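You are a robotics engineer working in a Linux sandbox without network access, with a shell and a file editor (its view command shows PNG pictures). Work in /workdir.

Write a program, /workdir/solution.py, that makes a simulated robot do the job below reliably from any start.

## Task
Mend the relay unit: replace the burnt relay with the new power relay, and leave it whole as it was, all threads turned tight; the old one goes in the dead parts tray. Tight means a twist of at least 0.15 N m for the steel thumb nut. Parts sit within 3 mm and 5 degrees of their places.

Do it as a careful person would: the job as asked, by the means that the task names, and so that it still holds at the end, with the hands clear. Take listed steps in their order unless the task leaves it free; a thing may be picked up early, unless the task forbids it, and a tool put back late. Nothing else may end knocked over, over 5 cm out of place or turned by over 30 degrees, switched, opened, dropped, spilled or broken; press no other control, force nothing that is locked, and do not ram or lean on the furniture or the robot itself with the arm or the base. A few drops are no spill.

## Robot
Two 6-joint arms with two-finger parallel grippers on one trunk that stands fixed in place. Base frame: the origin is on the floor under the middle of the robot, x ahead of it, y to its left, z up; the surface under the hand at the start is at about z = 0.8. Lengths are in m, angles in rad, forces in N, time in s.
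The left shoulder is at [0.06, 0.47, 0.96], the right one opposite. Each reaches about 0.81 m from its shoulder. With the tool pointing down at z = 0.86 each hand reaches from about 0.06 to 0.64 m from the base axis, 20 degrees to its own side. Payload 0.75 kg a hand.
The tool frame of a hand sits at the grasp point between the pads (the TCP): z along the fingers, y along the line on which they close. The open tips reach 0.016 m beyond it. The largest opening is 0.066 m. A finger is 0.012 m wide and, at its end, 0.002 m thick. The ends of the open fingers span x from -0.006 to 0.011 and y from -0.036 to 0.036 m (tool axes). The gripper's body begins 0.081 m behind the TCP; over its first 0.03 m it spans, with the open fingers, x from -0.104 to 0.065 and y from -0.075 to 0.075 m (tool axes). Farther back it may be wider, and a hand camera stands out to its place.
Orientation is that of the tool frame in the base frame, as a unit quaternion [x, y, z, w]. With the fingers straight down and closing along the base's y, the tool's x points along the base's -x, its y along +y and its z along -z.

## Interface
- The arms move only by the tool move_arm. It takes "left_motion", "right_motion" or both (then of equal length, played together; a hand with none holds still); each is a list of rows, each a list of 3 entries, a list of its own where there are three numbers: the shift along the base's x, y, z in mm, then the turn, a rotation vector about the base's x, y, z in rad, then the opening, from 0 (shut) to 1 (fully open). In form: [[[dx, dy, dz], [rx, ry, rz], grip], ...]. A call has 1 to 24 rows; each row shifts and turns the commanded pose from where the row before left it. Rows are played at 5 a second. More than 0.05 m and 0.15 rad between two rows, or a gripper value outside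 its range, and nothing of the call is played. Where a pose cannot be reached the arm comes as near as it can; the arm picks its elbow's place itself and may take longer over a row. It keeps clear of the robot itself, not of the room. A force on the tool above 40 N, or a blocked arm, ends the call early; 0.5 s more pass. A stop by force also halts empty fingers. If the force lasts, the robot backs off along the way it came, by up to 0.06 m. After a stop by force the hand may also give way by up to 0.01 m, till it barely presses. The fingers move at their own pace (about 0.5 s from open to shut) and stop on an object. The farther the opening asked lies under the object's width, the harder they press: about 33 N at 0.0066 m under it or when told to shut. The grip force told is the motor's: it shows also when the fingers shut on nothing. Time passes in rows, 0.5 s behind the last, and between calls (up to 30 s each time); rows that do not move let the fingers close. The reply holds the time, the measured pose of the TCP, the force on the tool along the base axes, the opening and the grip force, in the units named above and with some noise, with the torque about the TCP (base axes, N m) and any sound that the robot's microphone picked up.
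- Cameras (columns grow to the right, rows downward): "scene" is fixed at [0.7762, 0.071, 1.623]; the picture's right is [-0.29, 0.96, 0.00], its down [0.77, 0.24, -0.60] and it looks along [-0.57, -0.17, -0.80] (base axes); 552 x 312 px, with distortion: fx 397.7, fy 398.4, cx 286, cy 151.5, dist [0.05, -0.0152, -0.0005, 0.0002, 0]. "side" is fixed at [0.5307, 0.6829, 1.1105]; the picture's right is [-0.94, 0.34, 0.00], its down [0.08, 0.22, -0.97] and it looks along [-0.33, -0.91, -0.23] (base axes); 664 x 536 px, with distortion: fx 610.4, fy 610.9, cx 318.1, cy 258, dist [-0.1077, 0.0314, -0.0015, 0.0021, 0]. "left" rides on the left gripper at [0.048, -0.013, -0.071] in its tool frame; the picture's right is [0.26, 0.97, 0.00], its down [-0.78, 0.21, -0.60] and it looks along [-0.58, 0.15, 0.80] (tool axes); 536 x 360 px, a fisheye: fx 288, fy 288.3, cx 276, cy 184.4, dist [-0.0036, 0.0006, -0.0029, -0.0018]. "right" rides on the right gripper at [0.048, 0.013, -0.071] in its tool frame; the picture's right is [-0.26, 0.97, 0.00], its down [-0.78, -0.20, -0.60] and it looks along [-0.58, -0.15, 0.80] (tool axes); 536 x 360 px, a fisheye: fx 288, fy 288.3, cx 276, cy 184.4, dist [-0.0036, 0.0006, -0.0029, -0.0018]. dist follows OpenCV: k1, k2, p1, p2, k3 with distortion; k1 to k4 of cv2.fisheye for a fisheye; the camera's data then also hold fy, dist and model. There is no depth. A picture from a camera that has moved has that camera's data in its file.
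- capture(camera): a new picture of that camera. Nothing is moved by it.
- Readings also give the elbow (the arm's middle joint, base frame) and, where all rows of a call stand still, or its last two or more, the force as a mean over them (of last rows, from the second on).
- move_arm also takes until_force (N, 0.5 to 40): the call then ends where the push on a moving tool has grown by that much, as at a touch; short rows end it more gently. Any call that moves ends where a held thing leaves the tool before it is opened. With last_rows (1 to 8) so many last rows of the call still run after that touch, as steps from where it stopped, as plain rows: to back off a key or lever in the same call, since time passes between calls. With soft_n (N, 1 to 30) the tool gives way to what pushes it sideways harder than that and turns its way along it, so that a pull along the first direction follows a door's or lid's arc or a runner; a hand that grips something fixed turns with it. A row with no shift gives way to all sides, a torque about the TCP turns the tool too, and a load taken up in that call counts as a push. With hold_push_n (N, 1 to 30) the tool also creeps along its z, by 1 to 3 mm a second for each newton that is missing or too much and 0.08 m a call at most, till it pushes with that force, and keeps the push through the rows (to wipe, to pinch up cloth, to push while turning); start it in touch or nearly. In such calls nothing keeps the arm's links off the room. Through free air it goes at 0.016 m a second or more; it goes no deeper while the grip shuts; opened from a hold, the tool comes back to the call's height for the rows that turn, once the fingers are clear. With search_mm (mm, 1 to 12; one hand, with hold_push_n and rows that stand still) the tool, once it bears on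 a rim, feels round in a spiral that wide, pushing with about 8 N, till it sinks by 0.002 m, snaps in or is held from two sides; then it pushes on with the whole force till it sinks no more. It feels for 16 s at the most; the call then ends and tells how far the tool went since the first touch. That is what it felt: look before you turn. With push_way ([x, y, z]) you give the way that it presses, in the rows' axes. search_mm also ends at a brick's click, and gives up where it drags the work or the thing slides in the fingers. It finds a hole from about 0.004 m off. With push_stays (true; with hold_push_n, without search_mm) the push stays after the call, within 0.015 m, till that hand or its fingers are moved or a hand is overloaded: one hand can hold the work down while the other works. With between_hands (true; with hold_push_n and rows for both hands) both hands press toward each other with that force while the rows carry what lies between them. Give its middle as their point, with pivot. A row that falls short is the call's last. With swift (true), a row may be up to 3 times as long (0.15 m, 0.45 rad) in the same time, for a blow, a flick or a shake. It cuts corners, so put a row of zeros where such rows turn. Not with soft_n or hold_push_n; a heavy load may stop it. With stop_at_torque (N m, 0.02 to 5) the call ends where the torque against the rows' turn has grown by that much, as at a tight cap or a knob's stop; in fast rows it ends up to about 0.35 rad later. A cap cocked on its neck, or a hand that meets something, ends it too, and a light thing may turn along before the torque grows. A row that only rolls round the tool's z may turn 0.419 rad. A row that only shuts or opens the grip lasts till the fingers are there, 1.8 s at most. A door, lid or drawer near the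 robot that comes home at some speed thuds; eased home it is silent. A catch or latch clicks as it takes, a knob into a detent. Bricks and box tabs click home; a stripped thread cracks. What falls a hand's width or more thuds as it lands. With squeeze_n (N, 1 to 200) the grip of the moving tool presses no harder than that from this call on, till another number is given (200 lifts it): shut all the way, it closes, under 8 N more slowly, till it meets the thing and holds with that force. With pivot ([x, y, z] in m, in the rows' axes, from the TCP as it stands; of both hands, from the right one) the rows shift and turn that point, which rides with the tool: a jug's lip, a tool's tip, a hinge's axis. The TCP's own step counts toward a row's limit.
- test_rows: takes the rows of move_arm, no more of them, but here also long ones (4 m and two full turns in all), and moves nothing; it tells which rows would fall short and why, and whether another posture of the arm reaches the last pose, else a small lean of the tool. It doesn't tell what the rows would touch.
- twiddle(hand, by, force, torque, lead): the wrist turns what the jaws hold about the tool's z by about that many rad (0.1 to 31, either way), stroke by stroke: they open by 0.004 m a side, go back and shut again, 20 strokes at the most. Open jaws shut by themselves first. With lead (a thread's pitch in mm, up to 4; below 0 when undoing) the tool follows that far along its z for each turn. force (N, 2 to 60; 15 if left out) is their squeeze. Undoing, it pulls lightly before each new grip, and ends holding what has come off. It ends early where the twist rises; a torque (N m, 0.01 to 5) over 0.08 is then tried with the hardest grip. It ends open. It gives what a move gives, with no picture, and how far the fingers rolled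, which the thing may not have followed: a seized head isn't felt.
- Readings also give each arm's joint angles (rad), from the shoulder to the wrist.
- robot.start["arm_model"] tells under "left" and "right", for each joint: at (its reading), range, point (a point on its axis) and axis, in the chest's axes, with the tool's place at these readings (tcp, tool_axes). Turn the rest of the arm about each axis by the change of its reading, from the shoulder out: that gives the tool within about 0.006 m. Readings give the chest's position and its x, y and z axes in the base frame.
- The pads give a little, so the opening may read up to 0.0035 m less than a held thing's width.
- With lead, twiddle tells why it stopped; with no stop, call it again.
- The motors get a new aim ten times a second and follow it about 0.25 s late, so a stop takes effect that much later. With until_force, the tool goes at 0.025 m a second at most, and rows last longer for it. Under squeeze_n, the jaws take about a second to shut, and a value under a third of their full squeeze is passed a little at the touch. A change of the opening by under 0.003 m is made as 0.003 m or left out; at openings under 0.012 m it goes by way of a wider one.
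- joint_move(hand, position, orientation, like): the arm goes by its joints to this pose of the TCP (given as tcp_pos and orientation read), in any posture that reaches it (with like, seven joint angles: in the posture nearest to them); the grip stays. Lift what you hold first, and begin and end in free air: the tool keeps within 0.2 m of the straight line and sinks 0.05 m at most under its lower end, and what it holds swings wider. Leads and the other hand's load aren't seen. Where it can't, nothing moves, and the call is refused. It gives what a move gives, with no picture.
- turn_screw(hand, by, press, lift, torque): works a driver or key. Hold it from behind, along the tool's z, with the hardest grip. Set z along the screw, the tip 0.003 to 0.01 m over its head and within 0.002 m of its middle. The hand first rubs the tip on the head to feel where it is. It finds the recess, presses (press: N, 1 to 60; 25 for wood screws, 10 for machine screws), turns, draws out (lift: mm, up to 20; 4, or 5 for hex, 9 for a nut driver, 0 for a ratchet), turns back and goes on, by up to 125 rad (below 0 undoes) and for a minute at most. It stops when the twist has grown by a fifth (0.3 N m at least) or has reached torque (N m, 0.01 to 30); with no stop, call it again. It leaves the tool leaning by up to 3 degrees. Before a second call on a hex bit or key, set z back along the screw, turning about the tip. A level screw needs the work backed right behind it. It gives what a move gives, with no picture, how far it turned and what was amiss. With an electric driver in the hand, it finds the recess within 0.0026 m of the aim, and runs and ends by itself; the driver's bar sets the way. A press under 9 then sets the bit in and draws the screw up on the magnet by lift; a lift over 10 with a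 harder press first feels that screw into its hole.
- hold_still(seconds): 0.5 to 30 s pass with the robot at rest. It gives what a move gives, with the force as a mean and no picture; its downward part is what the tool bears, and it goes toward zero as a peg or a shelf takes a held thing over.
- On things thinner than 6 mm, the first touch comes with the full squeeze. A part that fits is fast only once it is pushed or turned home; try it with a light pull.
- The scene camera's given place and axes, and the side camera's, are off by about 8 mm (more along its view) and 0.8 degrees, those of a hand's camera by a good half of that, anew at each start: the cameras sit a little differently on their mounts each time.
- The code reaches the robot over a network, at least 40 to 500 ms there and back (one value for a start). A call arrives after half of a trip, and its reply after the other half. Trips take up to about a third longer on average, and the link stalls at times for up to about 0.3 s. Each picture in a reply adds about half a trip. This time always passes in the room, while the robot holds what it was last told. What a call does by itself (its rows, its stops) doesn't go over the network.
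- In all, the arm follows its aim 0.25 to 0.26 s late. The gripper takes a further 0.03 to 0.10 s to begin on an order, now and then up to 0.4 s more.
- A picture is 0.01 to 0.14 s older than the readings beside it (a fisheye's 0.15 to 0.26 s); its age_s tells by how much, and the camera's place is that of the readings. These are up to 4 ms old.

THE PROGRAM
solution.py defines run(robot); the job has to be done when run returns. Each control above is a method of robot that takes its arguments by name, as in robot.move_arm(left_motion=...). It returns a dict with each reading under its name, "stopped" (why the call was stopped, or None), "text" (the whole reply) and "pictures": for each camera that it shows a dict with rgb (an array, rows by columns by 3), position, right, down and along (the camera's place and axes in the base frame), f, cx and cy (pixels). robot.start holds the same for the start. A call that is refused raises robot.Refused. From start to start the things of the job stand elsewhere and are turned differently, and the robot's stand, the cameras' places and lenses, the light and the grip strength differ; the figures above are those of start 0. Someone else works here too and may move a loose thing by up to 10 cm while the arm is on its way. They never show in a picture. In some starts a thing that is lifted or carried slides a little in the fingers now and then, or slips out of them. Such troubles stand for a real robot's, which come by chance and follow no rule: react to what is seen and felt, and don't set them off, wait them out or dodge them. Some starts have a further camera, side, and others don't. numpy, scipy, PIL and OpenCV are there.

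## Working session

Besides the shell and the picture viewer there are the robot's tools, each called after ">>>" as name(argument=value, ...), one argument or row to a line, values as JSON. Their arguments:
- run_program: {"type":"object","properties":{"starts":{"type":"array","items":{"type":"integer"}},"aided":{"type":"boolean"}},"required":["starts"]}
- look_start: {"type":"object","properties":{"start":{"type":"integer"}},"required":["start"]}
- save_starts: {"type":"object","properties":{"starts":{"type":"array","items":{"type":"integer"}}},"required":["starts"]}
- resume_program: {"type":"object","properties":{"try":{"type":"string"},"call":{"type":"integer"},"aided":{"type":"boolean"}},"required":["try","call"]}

Start 0 reads:
time: 0.0
left_tcp_pos: [0.2754, 0.0879, 1.0683]
left_orientation: [0.003, 1.0, 0.01, -0.006]
left_force: [1.2, 0.6, 0.9]
left_wrist_torque: [0.02, 0.0, 0.01]
left_gripper_width: 0.066
left_grip_force: 0.0
left_joint angles: [1.056, 0.3, 0.0, 1.14, 0.002, 1.724, 1.051]
left_elbow: [0.1321, 0.3429, 1.229]
right_tcp_pos: [0.3149, -0.16, 1.0496]
right_orientation: [-0.003, 1.0, -0.007, -0.008]
right_force: [0.5, 0.2, -0.2]
right_wrist_torque: [-0.01, -0.02, 0.02]
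right_gripper_width: 0.066
right_grip_force: 0.0
right_joint angles: [0.881, 0.157, 0.0, 1.407, 0.003, 1.6, 0.874]
right_elbow: [0.127, -0.3882, 1.2471]
chest position: [-0.0, 0.0001, 0.9603]
chest axes: [[1.0, -0.0002, 0.0], [0.0002, 1.0, 0.0], [0.0, 0.0, 1.0]]
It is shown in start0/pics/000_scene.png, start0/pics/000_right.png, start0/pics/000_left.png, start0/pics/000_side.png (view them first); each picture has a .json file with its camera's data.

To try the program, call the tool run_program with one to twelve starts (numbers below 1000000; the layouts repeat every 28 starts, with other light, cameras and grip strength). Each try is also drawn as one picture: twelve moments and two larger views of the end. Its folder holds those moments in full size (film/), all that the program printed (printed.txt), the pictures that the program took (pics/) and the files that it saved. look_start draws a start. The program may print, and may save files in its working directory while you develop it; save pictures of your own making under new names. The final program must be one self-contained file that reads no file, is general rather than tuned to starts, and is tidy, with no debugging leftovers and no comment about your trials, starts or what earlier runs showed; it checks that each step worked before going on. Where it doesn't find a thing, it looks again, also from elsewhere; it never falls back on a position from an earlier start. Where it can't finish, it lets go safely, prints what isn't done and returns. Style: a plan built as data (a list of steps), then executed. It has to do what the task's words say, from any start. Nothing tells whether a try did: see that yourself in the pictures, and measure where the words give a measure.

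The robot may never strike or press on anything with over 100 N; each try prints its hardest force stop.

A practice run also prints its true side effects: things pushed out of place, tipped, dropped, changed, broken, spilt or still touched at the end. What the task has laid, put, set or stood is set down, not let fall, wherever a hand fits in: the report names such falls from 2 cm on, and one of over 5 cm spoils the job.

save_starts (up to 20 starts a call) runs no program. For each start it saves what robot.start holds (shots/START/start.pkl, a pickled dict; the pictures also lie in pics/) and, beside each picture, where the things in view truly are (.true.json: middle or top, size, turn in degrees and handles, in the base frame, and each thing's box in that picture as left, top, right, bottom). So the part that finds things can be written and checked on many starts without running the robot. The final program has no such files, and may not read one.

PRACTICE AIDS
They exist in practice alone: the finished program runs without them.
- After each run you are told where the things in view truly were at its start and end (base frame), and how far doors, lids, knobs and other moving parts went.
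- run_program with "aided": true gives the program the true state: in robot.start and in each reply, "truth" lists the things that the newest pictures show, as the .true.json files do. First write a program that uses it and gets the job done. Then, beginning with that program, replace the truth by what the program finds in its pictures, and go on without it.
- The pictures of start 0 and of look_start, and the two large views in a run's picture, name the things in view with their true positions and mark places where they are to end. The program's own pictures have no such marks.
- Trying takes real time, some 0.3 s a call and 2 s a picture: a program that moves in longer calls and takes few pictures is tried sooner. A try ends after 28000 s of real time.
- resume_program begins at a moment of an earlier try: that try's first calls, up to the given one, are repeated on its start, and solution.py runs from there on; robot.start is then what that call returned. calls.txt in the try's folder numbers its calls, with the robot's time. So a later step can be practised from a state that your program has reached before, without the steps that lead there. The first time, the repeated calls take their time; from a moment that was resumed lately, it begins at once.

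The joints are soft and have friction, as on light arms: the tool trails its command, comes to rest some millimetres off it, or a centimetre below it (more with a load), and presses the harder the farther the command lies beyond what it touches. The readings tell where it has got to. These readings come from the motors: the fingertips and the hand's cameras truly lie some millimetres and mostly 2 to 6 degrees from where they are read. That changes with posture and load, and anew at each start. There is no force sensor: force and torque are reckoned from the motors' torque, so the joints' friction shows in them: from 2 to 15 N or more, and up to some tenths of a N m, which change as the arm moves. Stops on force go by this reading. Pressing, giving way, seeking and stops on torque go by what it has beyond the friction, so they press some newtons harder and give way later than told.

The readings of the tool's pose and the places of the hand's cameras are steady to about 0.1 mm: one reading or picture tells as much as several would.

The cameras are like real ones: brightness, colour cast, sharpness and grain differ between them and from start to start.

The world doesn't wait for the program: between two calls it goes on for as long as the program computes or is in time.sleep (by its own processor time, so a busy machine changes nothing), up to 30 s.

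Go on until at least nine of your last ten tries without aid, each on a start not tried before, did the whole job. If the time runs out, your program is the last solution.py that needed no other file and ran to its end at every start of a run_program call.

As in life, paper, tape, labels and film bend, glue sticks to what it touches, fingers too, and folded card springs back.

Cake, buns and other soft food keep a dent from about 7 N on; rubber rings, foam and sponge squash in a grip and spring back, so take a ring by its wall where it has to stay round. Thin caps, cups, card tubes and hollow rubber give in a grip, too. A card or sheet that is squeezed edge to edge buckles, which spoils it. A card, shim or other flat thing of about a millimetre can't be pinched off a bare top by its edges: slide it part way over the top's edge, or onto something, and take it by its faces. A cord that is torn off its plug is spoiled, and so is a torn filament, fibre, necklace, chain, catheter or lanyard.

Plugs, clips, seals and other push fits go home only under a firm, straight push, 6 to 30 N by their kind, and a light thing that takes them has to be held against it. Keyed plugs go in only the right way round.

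```bash
cd /workdir; ls -laR . | head -50; cat start0/pics/*.json; nproc; free -g; python3 -c "import numpy, scipy, cv2, PIL; print(numpy.__version__, scipy.__version__, cv2.__version__, PIL.__version__)"; python3 --version; pip list 2>/dev/null
```

```text
.:
total 16
drwxr-xr-x  4 agent agent 4096 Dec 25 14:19 .
drwxr-xr-x 22 root  root  4096 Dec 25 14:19 ..
drwxr-xr-x  2 agent agent 4096 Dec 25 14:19 pics
drwxr-xr-x  3 agent agent 4096 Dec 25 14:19 start0

./pics:
total 8
drwxr-xr-x 2 agent agent 4096 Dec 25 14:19 .
drwxr-xr-x 4 agent agent 4096 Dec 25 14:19 ..

./start0:
total 12
drwxr-xr-x 3 agent agent 4096 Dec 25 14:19 .
drwxr-xr-x 4 agent agent 4096 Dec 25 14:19 ..
drwxr-xr-x 2 agent agent 4096 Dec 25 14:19 pics

./start0/pics:
total 1344
drwxr-xr-x 2 agent agent   4096 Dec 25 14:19 .
drwxr-xr-x 3 agent agent   4096 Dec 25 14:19 ..
-rw-r--r-- 1 agent agent    274 Jan  1  1970 000_left.json
-rw-r--r-- 1 agent agent 280607 Jan  1  1970 000_left.png
-rw-r--r-- 1 agent agent    278 Jan  1  1970 000_right.json
-rw-r--r-- 1 agent agent 274600 Jan  1  1970 000_right.png
-rw-r--r-- 1 agent agent    272 Jan  1  1970 000_scene.json
-rw-r--r-- 1 agent agent 301979 Jan  1  1970 000_scene.png
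-rw-r--r-- 1 agent agent    276 Jan  1  1970 000_side.json
-rw-r--r-- 1 agent agent 485699 Jan  1  1970 000_side.png
{"position": [0.2284, 0.0734, 1.138], "right": [-0.2508, 0.9678, 0.022], "down": [0.7843, 0.1899, 0.5906], "along": [0.5674, 0.1654, -0.8066], "f": 288.0, "cx": 276.0, "cy": 184.4, "fy": 288.3, "dist": [-0.0036, 0.0006, -0.0029, -0.0018], "model": "fisheye", "age_s": 0.238}{"position": [0.268, -0.1455, 1.1207], "right": [0.2496, 0.9682, -0.0172], "down": [0.7869, -0.1924, 0.5864], "along": [0.5645, -0.1599, -0.8099], "f": 288.0, "cx": 276.0, "cy": 184.4, "fy": 288.3, "dist": [-0.0036, 0.0006, -0.0029, -0.0018], "model": "fisheye", "age_s": 0.217}{"position": [0.7762, 0.071, 1.623], "right": [-0.2934, 0.956, 0.0], "down": [0.7681, 0.2357, -0.5954], "along": [-0.5692, -0.1747, -0.8034], "f": 397.7, "cx": 286.0, "cy": 151.5, "fy": 398.4, "dist": [0.05, -0.0152, -0.0005, 0.0002, 0], "model": "radial", "age_s": 0.074}{"position": [0.5307, 0.6829, 1.1105], "right": [-0.9401, 0.341, 0.0], "down": [0.0792, 0.2184, -0.9726], "along": [-0.3317, -0.9143, -0.2323], "f": 610.4, "cx": 318.1, "cy": 258.0, "fy": 610.9, "dist": [-0.1077, 0.0314, -0.0015, 0.0021, 0], "model": "radial", "age_s": 0.086}2
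               total        used        free      shared  buff/cache   available
Mem:               3           0           3           0           0           3
Swap:              0           0           0
2.3.5 1.16.1 4.12.0 12.3.0
Python 3.13.15
```

View /workdir/start0/pics/000_scene.png

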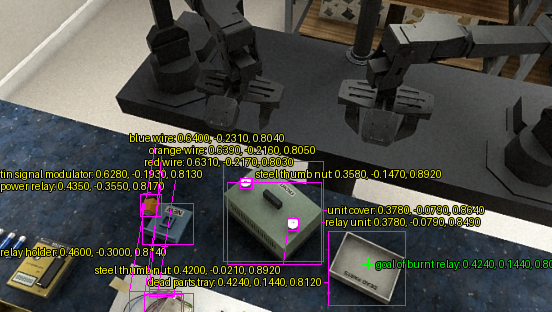

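View /workdir/start0/pics/000_right.png

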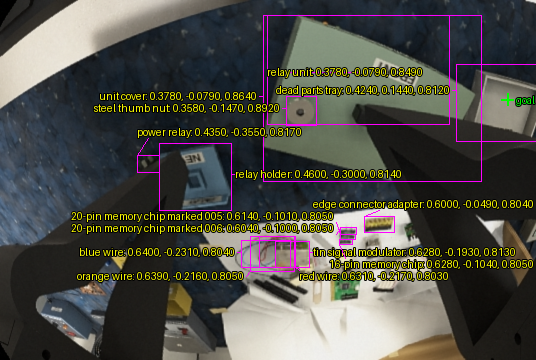

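View /workdir/start0/pics/000_left.png

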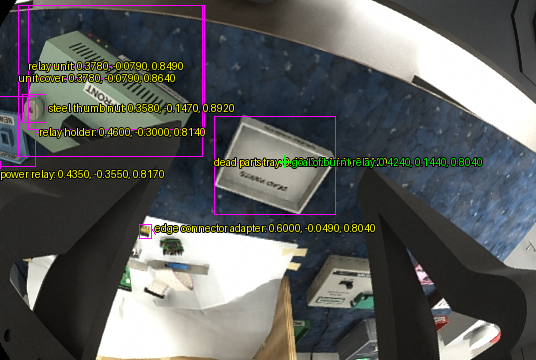

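View /workdir/start0/pics/000_side.png

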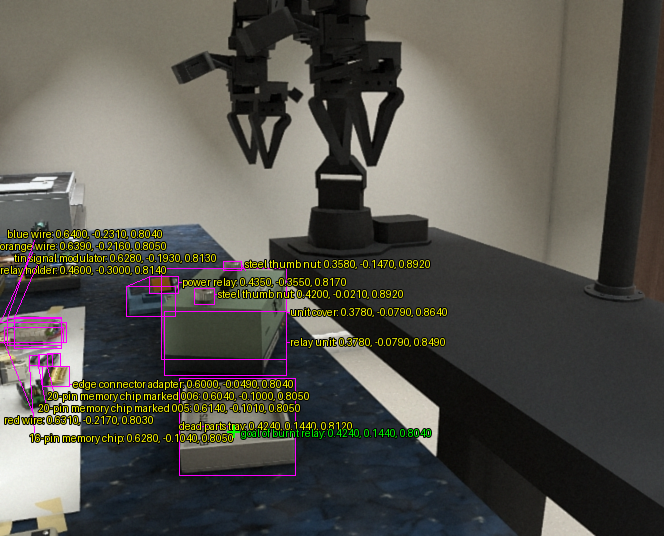

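>>> save_starts(
  starts=[0,1,2,3,4,5,6,7,8,9,10,11,12,13,14,15,16,17,18,19],
)

```text
shots/0: start.pkl, pics/000_scene.true.json, pics/000_right.true.json, pics/000_left.true.json, pics/000_side.true.json
shots/1: start.pkl, pics/000_scene.true.json, pics/000_right.true.json, pics/000_left.true.json, pics/000_side.true.json
shots/2: start.pkl, pics/000_scene.true.json, pics/000_right.true.json, pics/000_left.true.json, pics/000_side.true.json
shots/3: start.pkl, pics/000_scene.true.json, pics/000_right.true.json, pics/000_left.true.json, pics/000_side.true.json
shots/4: start.pkl, pics/000_scene.true.json, pics/000_right.true.json, pics/000_left.true.json, pics/000_side.true.json
shots/5: start.pkl, pics/000_scene.true.json, pics/000_right.true.json, pics/000_left.true.json, pics/000_side.true.json
shots/6: start.pkl, pics/000_scene.true.json, pics/000_right.true.json, pics/000_left.true.json, pics/000_side.true.json
shots/7: start.pkl, pics/000_scene.true.json, pics/000_right.true.json, pics/000_left.true.json, pics/000_side.true.json
shots/8: start.pkl, pics/000_scene.true.json, pics/000_right.true.json, pics/000_left.true.json, pics/000_side.true.json
shots/9: start.pkl, pics/000_scene.true.json, pics/000_right.true.json, pics/000_left.true.json, pics/000_side.true.json
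shots/10: start.pkl, pics/000_scene.true.json, pics/000_right.true.json, pics/000_left.true.json, pics/000_side.true.json
shots/11: start.pkl, pics/000_scene.true.json, pics/000_right.true.json, pics/000_left.true.json, pics/000_side.true.json
shots/12: start.pkl, pics/000_scene.true.json, pics/000_right.true.json, pics/000_left.true.json, pics/000_side.true.json
shots/13: start.pkl, pics/000_scene.true.json, pics/000_right.true.json, pics/000_left.true.json, pics/000_side.true.json
shots/14: start.pkl, pics/000_scene.true.json, pics/000_right.true.json, pics/000_left.true.json, pics/000_side.true.json
shots/15: start.pkl, pics/000_scene.true.json, pics/000_right.true.json, pics/000_left.true.json, pics/000_side.true.json
shots/16: start.pkl, pics/000_scene.true.json, pics/000_right.true.json, pics/000_left.true.json, pics/000_side.true.json
shots/17: start.pkl, pics/000_scene.true.json, pics/000_right.true.json, pics/000_left.true.json, pics/000_side.true.json
shots/18: start.pkl, pics/000_scene.true.json, pics/000_right.true.json, pics/000_left.true.json, pics/000_side.true.json
shots/19: start.pkl, pics/000_scene.true.json, pics/000_right.true.json, pics/000_left.true.json, pics/000_side.true.json
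```

>>> save_starts(
  starts=[20,21,22,23,24,25,26,27],
)

```text
shots/20: start.pkl, pics/000_scene.true.json, pics/000_right.true.json, pics/000_left.true.json, pics/000_side.true.json
shots/21: start.pkl, pics/000_scene.true.json, pics/000_right.true.json, pics/000_left.true.json, pics/000_side.true.json
shots/22: start.pkl, pics/000_scene.true.json, pics/000_right.true.json, pics/000_left.true.json, pics/000_side.true.json
shots/23: start.pkl, pics/000_scene.true.json, pics/000_right.true.json, pics/000_left.true.json, pics/000_side.true.json
shots/24: start.pkl, pics/000_scene.true.json, pics/000_right.true.json, pics/000_left.true.json, pics/000_side.true.json
shots/25: start.pkl, pics/000_scene.true.json, pics/000_right.true.json, pics/000_left.true.json, pics/000_side.true.json
shots/26: start.pkl, pics/000_scene.true.json, pics/000_right.true.json, pics/000_left.true.json, pics/000_side.true.json
shots/27: start.pkl, pics/000_scene.true.json, pics/000_right.true.json, pics/000_left.true.json, pics/000_side.true.json
```

```bash
cd /workdir; ls shots/0 shots/0/pics; cat shots/0/pics/000_scene.true.json; echo; python3 -c "
import pickle
d=pickle.load(open('shots/0/start.pkl','rb'))
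for k,v in d.items():
    if k=='pictures':
        for c,p in v.items():
            print(c,{kk:(vv if kk!='rgb' else vv.shape) for kk,vv in p.items()})
    else: print(k,repr(v))
"
```

```text
shots/0:
pics
start.pkl

shots/0/pics:
000_left.json
000_left.png
000_left.true.json
000_right.json
000_right.png
000_right.true.json
000_scene.json
000_scene.png
000_scene.true.json
000_side.json
000_side.png
000_side.true.json
{"time_s": 0.0, "things": [{"name": "relay unit", "centre": [0.378, -0.079, 0.849], "size": [0.18, 0.12, 0.098], "yaw": -116.0, "tilt": 0, "foot_top_z": [0.8, 0.898], "box": [227, 182, 321, 264]}, {"name": "unit cover", "centre": [0.378, -0.079, 0.864], "size": [0.18, 0.12, 0.081], "yaw": -116.0, "tilt": 0, "foot_top_z": [0.824, 0.905], "box": [223, 161, 323, 261]}, {"name": "power relay", "centre": [0.435, -0.355, 0.817], "size": [0.028, 0.024, 0.045], "yaw": 99.0, "tilt": 90, "foot_top_z": [0.8, 0.835], "box": [140, 194, 161, 216]}, {"name": "steel thumb nut", "centre": [0.42, -0.021, 0.892], "size": [0.024, 0.024, 0.015], "yaw": -116.0, "tilt": 0, "foot_top_z": [0.885, 0.9], "box": [287, 218, 298, 230]}, {"name": "steel thumb nut", "centre": [0.358, -0.147, 0.892], "size": [0.024, 0.024, 0.015], "yaw": -116.0, "tilt": 0, "foot_top_z": [0.885, 0.9], "box": [240, 178, 252, 188]}, {"name": "dead parts tray", "top": [0.424, 0.144, 0.804], "size": [0.12, 0.09], "yaw": -100.0}, {"name": "dead parts tray", "centre": [0.424, 0.144, 0.812], "size": [0.13, 0.1, 0.024], "yaw": -100.0, "tilt": 0, "foot_top_z": [0.8, 0.824], "box": [328, 231, 405, 305]}, {"name": "relay holder", "centre": [0.46, -0.3, 0.814], "size": [0.08, 0.08, 0.028], "yaw": -90.0, "tilt": 0, "foot_top_z": [0.8, 0.828], "box": [142, 203, 193, 244]}, {"name": "20-pin memory chip marked 006", "centre":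 [0.604, -0.1, 0.805], "size": [0.025, 0.008, 0.007], "yaw": -102.0, "tilt": 0, "foot_top_z": [0.802, 0.808]}, {"name": "20-pin memory chip marked 005", "centre": [0.614, -0.101, 0.805], "size": [0.024, 0.008, 0.007], "yaw": -112.0, "tilt": 0, "foot_top_z": [0.802, 0.808]}, {"name": "edge connector adapter", "centre": [0.6, -0.049, 0.804], "size": [0.048, 0.025, 0.006], "yaw": -95.0, "tilt": 0, "foot_top_z": [0.802, 0.807]}, {"name": "tin signal modulator", "centre": [0.628, -0.193, 0.813], "size": [0.054, 0.051, 0.022], "yaw": -98.0, "tilt": 0, "foot_top_z": [0.802, 0.824], "box": [157, 293, 193, 314]}, {"name": "16-pin memory chip", "centre": [0.628, -0.104, 0.805], "size": [0.019, 0.008, 0.007], "yaw": -98.0, "tilt": 0, "foot_top_z": [0.802, 0.808]}, {"name": "red wire", "centre": [0.631, -0.217, 0.803], "corners": [[0.671, -0.197, 0.805], [0.606, -0.192, 0.802], [0.603, -0.224, 0.802], [0.655, -0.253, 0.802]], "top_z": 0.806, "box": [144, 294, 183, 314]}, {"name": "orange wire", "centre": [0.639, -0.216, 0.805], "corners": [[0.685, -0.215, 0.806], [0.652, -0.183, 0.807], [0.596, -0.222, 0.803], [0.611, -0.26, 0.803]], "top_z": 0.807, "box": [149, 289, 174, 296]}, {"name": "blue wire", "centre": [0.64, -0.231, 0.804], "corners": [[0.665, -0.188, 0.803], [0.608, -0.192, 0.809], [0.612, -0.26, 0.807], [0.659, -0.28, 0.803]], "top_z": 0.809, "box": [129, 291, 181, 315]}]}
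stopped None
text 'time: 0.0\nleft_tcp_pos: [0.2754, 0.0879, 1.0683]\nleft_orientation: [0.003, 1.0, 0.01, -0.006]\nleft_force: [1.2, 0.6, 0.9]\nleft_wrist_torque: [0.02, 0.0, 0.01]\nleft_gripper_width: 0.066\nleft_grip_force: 0.0\nleft_joint angles: [1.056, 0.3, 0.0, 1.14, 0.002, 1.724, 1.051]\nleft_elbow: [0.1321, 0.3429, 1.229]\nright_tcp_pos: [0.3149, -0.16, 1.0496]\nright_orientation: [-0.003, 1.0, -0.007, -0.008]\nright_force: [0.5, 0.2, -0.2]\nright_wrist_torque: [-0.01, -0.02, 0.02]\nright_gripper_width: 0.066\nright_grip_force: 0.0\nright_joint angles: [0.881, 0.157, 0.0, 1.407, 0.003, 1.6, 0.874]\nright_elbow: [0.127, -0.3882, 1.2471]\nchest position: [-0.0, 0.0001, 0.9603]\nchest axes: [[1.0, -0.0002, 0.0], [0.0002, 1.0, 0.0], [0.0, 0.0, 1.0]]'
time 0.0
left_tcp_pos [0.2754, 0.0879, 1.0683]
left_orientation [0.003, 1.0, 0.01, -0.006]
left_force [1.2, 0.6, 0.9]
left_wrist_torque [0.02, 0.0, 0.01]
left_gripper_width 0.066
left_grip_force 0.0
left_joint angles [1.056, 0.3, 0.0, 1.14, 0.002, 1.724, 1.051]
left_elbow [0.1321, 0.3429, 1.229]
right_tcp_pos [0.3149, -0.16, 1.0496]
right_orientation [-0.003, 1.0, -0.007, -0.008]
right_force [0.5, 0.2, -0.2]
right_wrist_torque [-0.01, -0.02, 0.02]
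right_gripper_width 0.066
right_grip_force 0.0
right_joint angles [0.881, 0.157, 0.0, 1.407, 0.003, 1.6, 0.874]
right_elbow [0.127, -0.3882, 1.2471]
chest position [-0.0, 0.0001, 0.9603]
chest axes [[1.0, -0.0002, 0.0], [0.0002, 1.0, 0.0], [0.0, 0.0, 1.0]]
scene {'position': array([0.7762, 0.071 , 1.623 ]), 'right': array([-0.2934,  0.956 ,  0.    ]), 'down': array([ 0.7681,  0.2357, -0.5954]), 'along': array([-0.5692, -0.1747, -0.8034]), 'f': 397.7, 'cx': 286.0, 'cy': 151.5, 'fy': 398.4, 'dist': array([ 0.05  , -0.0152, -0.0005,  0.0002,  0.    ]), 'model': 'radial', 'age_s': 0.074, 'rgb': (312, 552, 3)}
right {'position': array([ 0.268 , -0.1455,  1.1207]), 'right': array([ 0.2496,  0.9682, -0.0172]), 'down': array([ 0.7869, -0.1924,  0.5864]), 'along': array([ 0.5645, -0.1599, -0.8099]), 'f': 288.0, 'cx': 276.0, 'cy': 184.4, 'fy': 288.3, 'dist': array([-0.0036,  0.0006, -0.0029, -0.0018]), 'model': 'fisheye', 'age_s': 0.217, 'rgb': (360, 536, 3)}
left {'position': array([0.2284, 0.0734, 1.138 ]), 'right': array([-0.2508,  0.9678,  0.022 ]), 'down': array([0.7843, 0.1899, 0.5906]), 'along': array([ 0.5674,  0.1654, -0.8066]), 'f': 288.0, 'cx': 276.0, 'cy': 184.4, 'fy': 288.3, 'dist': array([-0.0036,  0.0006, -0.0029, -0.0018]), 'model': 'fisheye', 'age_s': 0.238, 'rgb': (360, 536, 3)}
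side {'position': array([0.5307, 0.6829, 1.1105]), 'right': array([-0.9401,  0.341 ,  0.    ]), 'down': array([ 0.0792,  0.2184, -0.9726]), 'along': array([-0.3317, -0.9143, -0.2323]), 'f': 610.4, 'cx': 318.1, 'cy': 258.0, 'fy': 610.9, 'dist': array([-0.1077,  0.0314, -0.0015,  0.0021,  0.    ]), 'model': 'radial', 'age_s': 0.086, 'rgb': (536, 664, 3)}
arm_model {'left': {'at': [1.05645, 0.30072, 0.0, 1.1397, 0.00209, 1.72386, 1.05016], 'range': [[-3.05433, 3.05433], [-1.81514, 1.22173], [0.0, 0.0], [0.03491, 3.10669], [-3.05433, 3.05433], [-1.8326, 2.19911], [-3.05433, 3.05433]], 'point': [[0.06, 0.47, -0.0481], [0.06, 0.47, 0.0], [0.06, 0.47, 0.0], [0.1317, 0.3431, 0.2689], [0.2293, 0.1705, 0.2949], [0.2781, 0.0842, 0.3079], [0.2767, 0.0861, 0.2032]], 'axis': [[0.0, 0.0, -1.0], [0.8706, 0.492, 0.0], [0.0, 0.0, 0.0], [0.8706, 0.492, 0.0], [-0.4879, 0.8632, -0.13], [0.8707, 0.4918, -0.0021], [0.0131, -0.0188, 0.9997]], 'slides': [False, False, False, False, False, False, False], 'tcp': [0.2755, 0.0879, 0.1082], 'tool_axes': [[-0.9999, 0.0056, 0.0124], [0.0058, 0.9998, 0.0187], [-0.0123, 0.0188, -0.9997]]}, 'right': {'at': [0.88087, 0.15708, 0.0, 1.40586, 0.00401, 1.60012, 0.87389], 'range': [[-3.05433, 3.05433], [-1.81514, 1.22173], [0.0, 0.0], [0.03491, 3.10669], [-3.05433, 3.05433], [-1.8326, 2.19911], [-3.05433, 3.05433]], 'point': [[0.06, -0.47, -0.048], [0.06, -0.47, 0.0], [0.06, -0.47, 0.0], [0.1273, -0.3884, 0.287], [0.2546, -0.2342, 0.2885], [0.3183, -0.1571, 0.2893], [0.3165, -0.1585, 0.1846]], 'axis': [[0.0, 0.0, 1.0], [-0.7712, 0.6365, 0.0], [0.0, 0.0, 0.0], [-0.7712, 0.6365, 0.0], [0.6365, 0.7712, 0.0078], [-0.7713, 0.6365, 0.0039], [-0.0168, -0.0141, -0.9998]], 'slides': [False, False, False, False, False, False, False], 'tcp': [0.315, -0.1599, 0.0896], 'tool_axes':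 [[-0.9999, -0.006, 0.016], [-0.0063, 0.9999, -0.014], [-0.016, -0.0141, -0.9998]]}}
```

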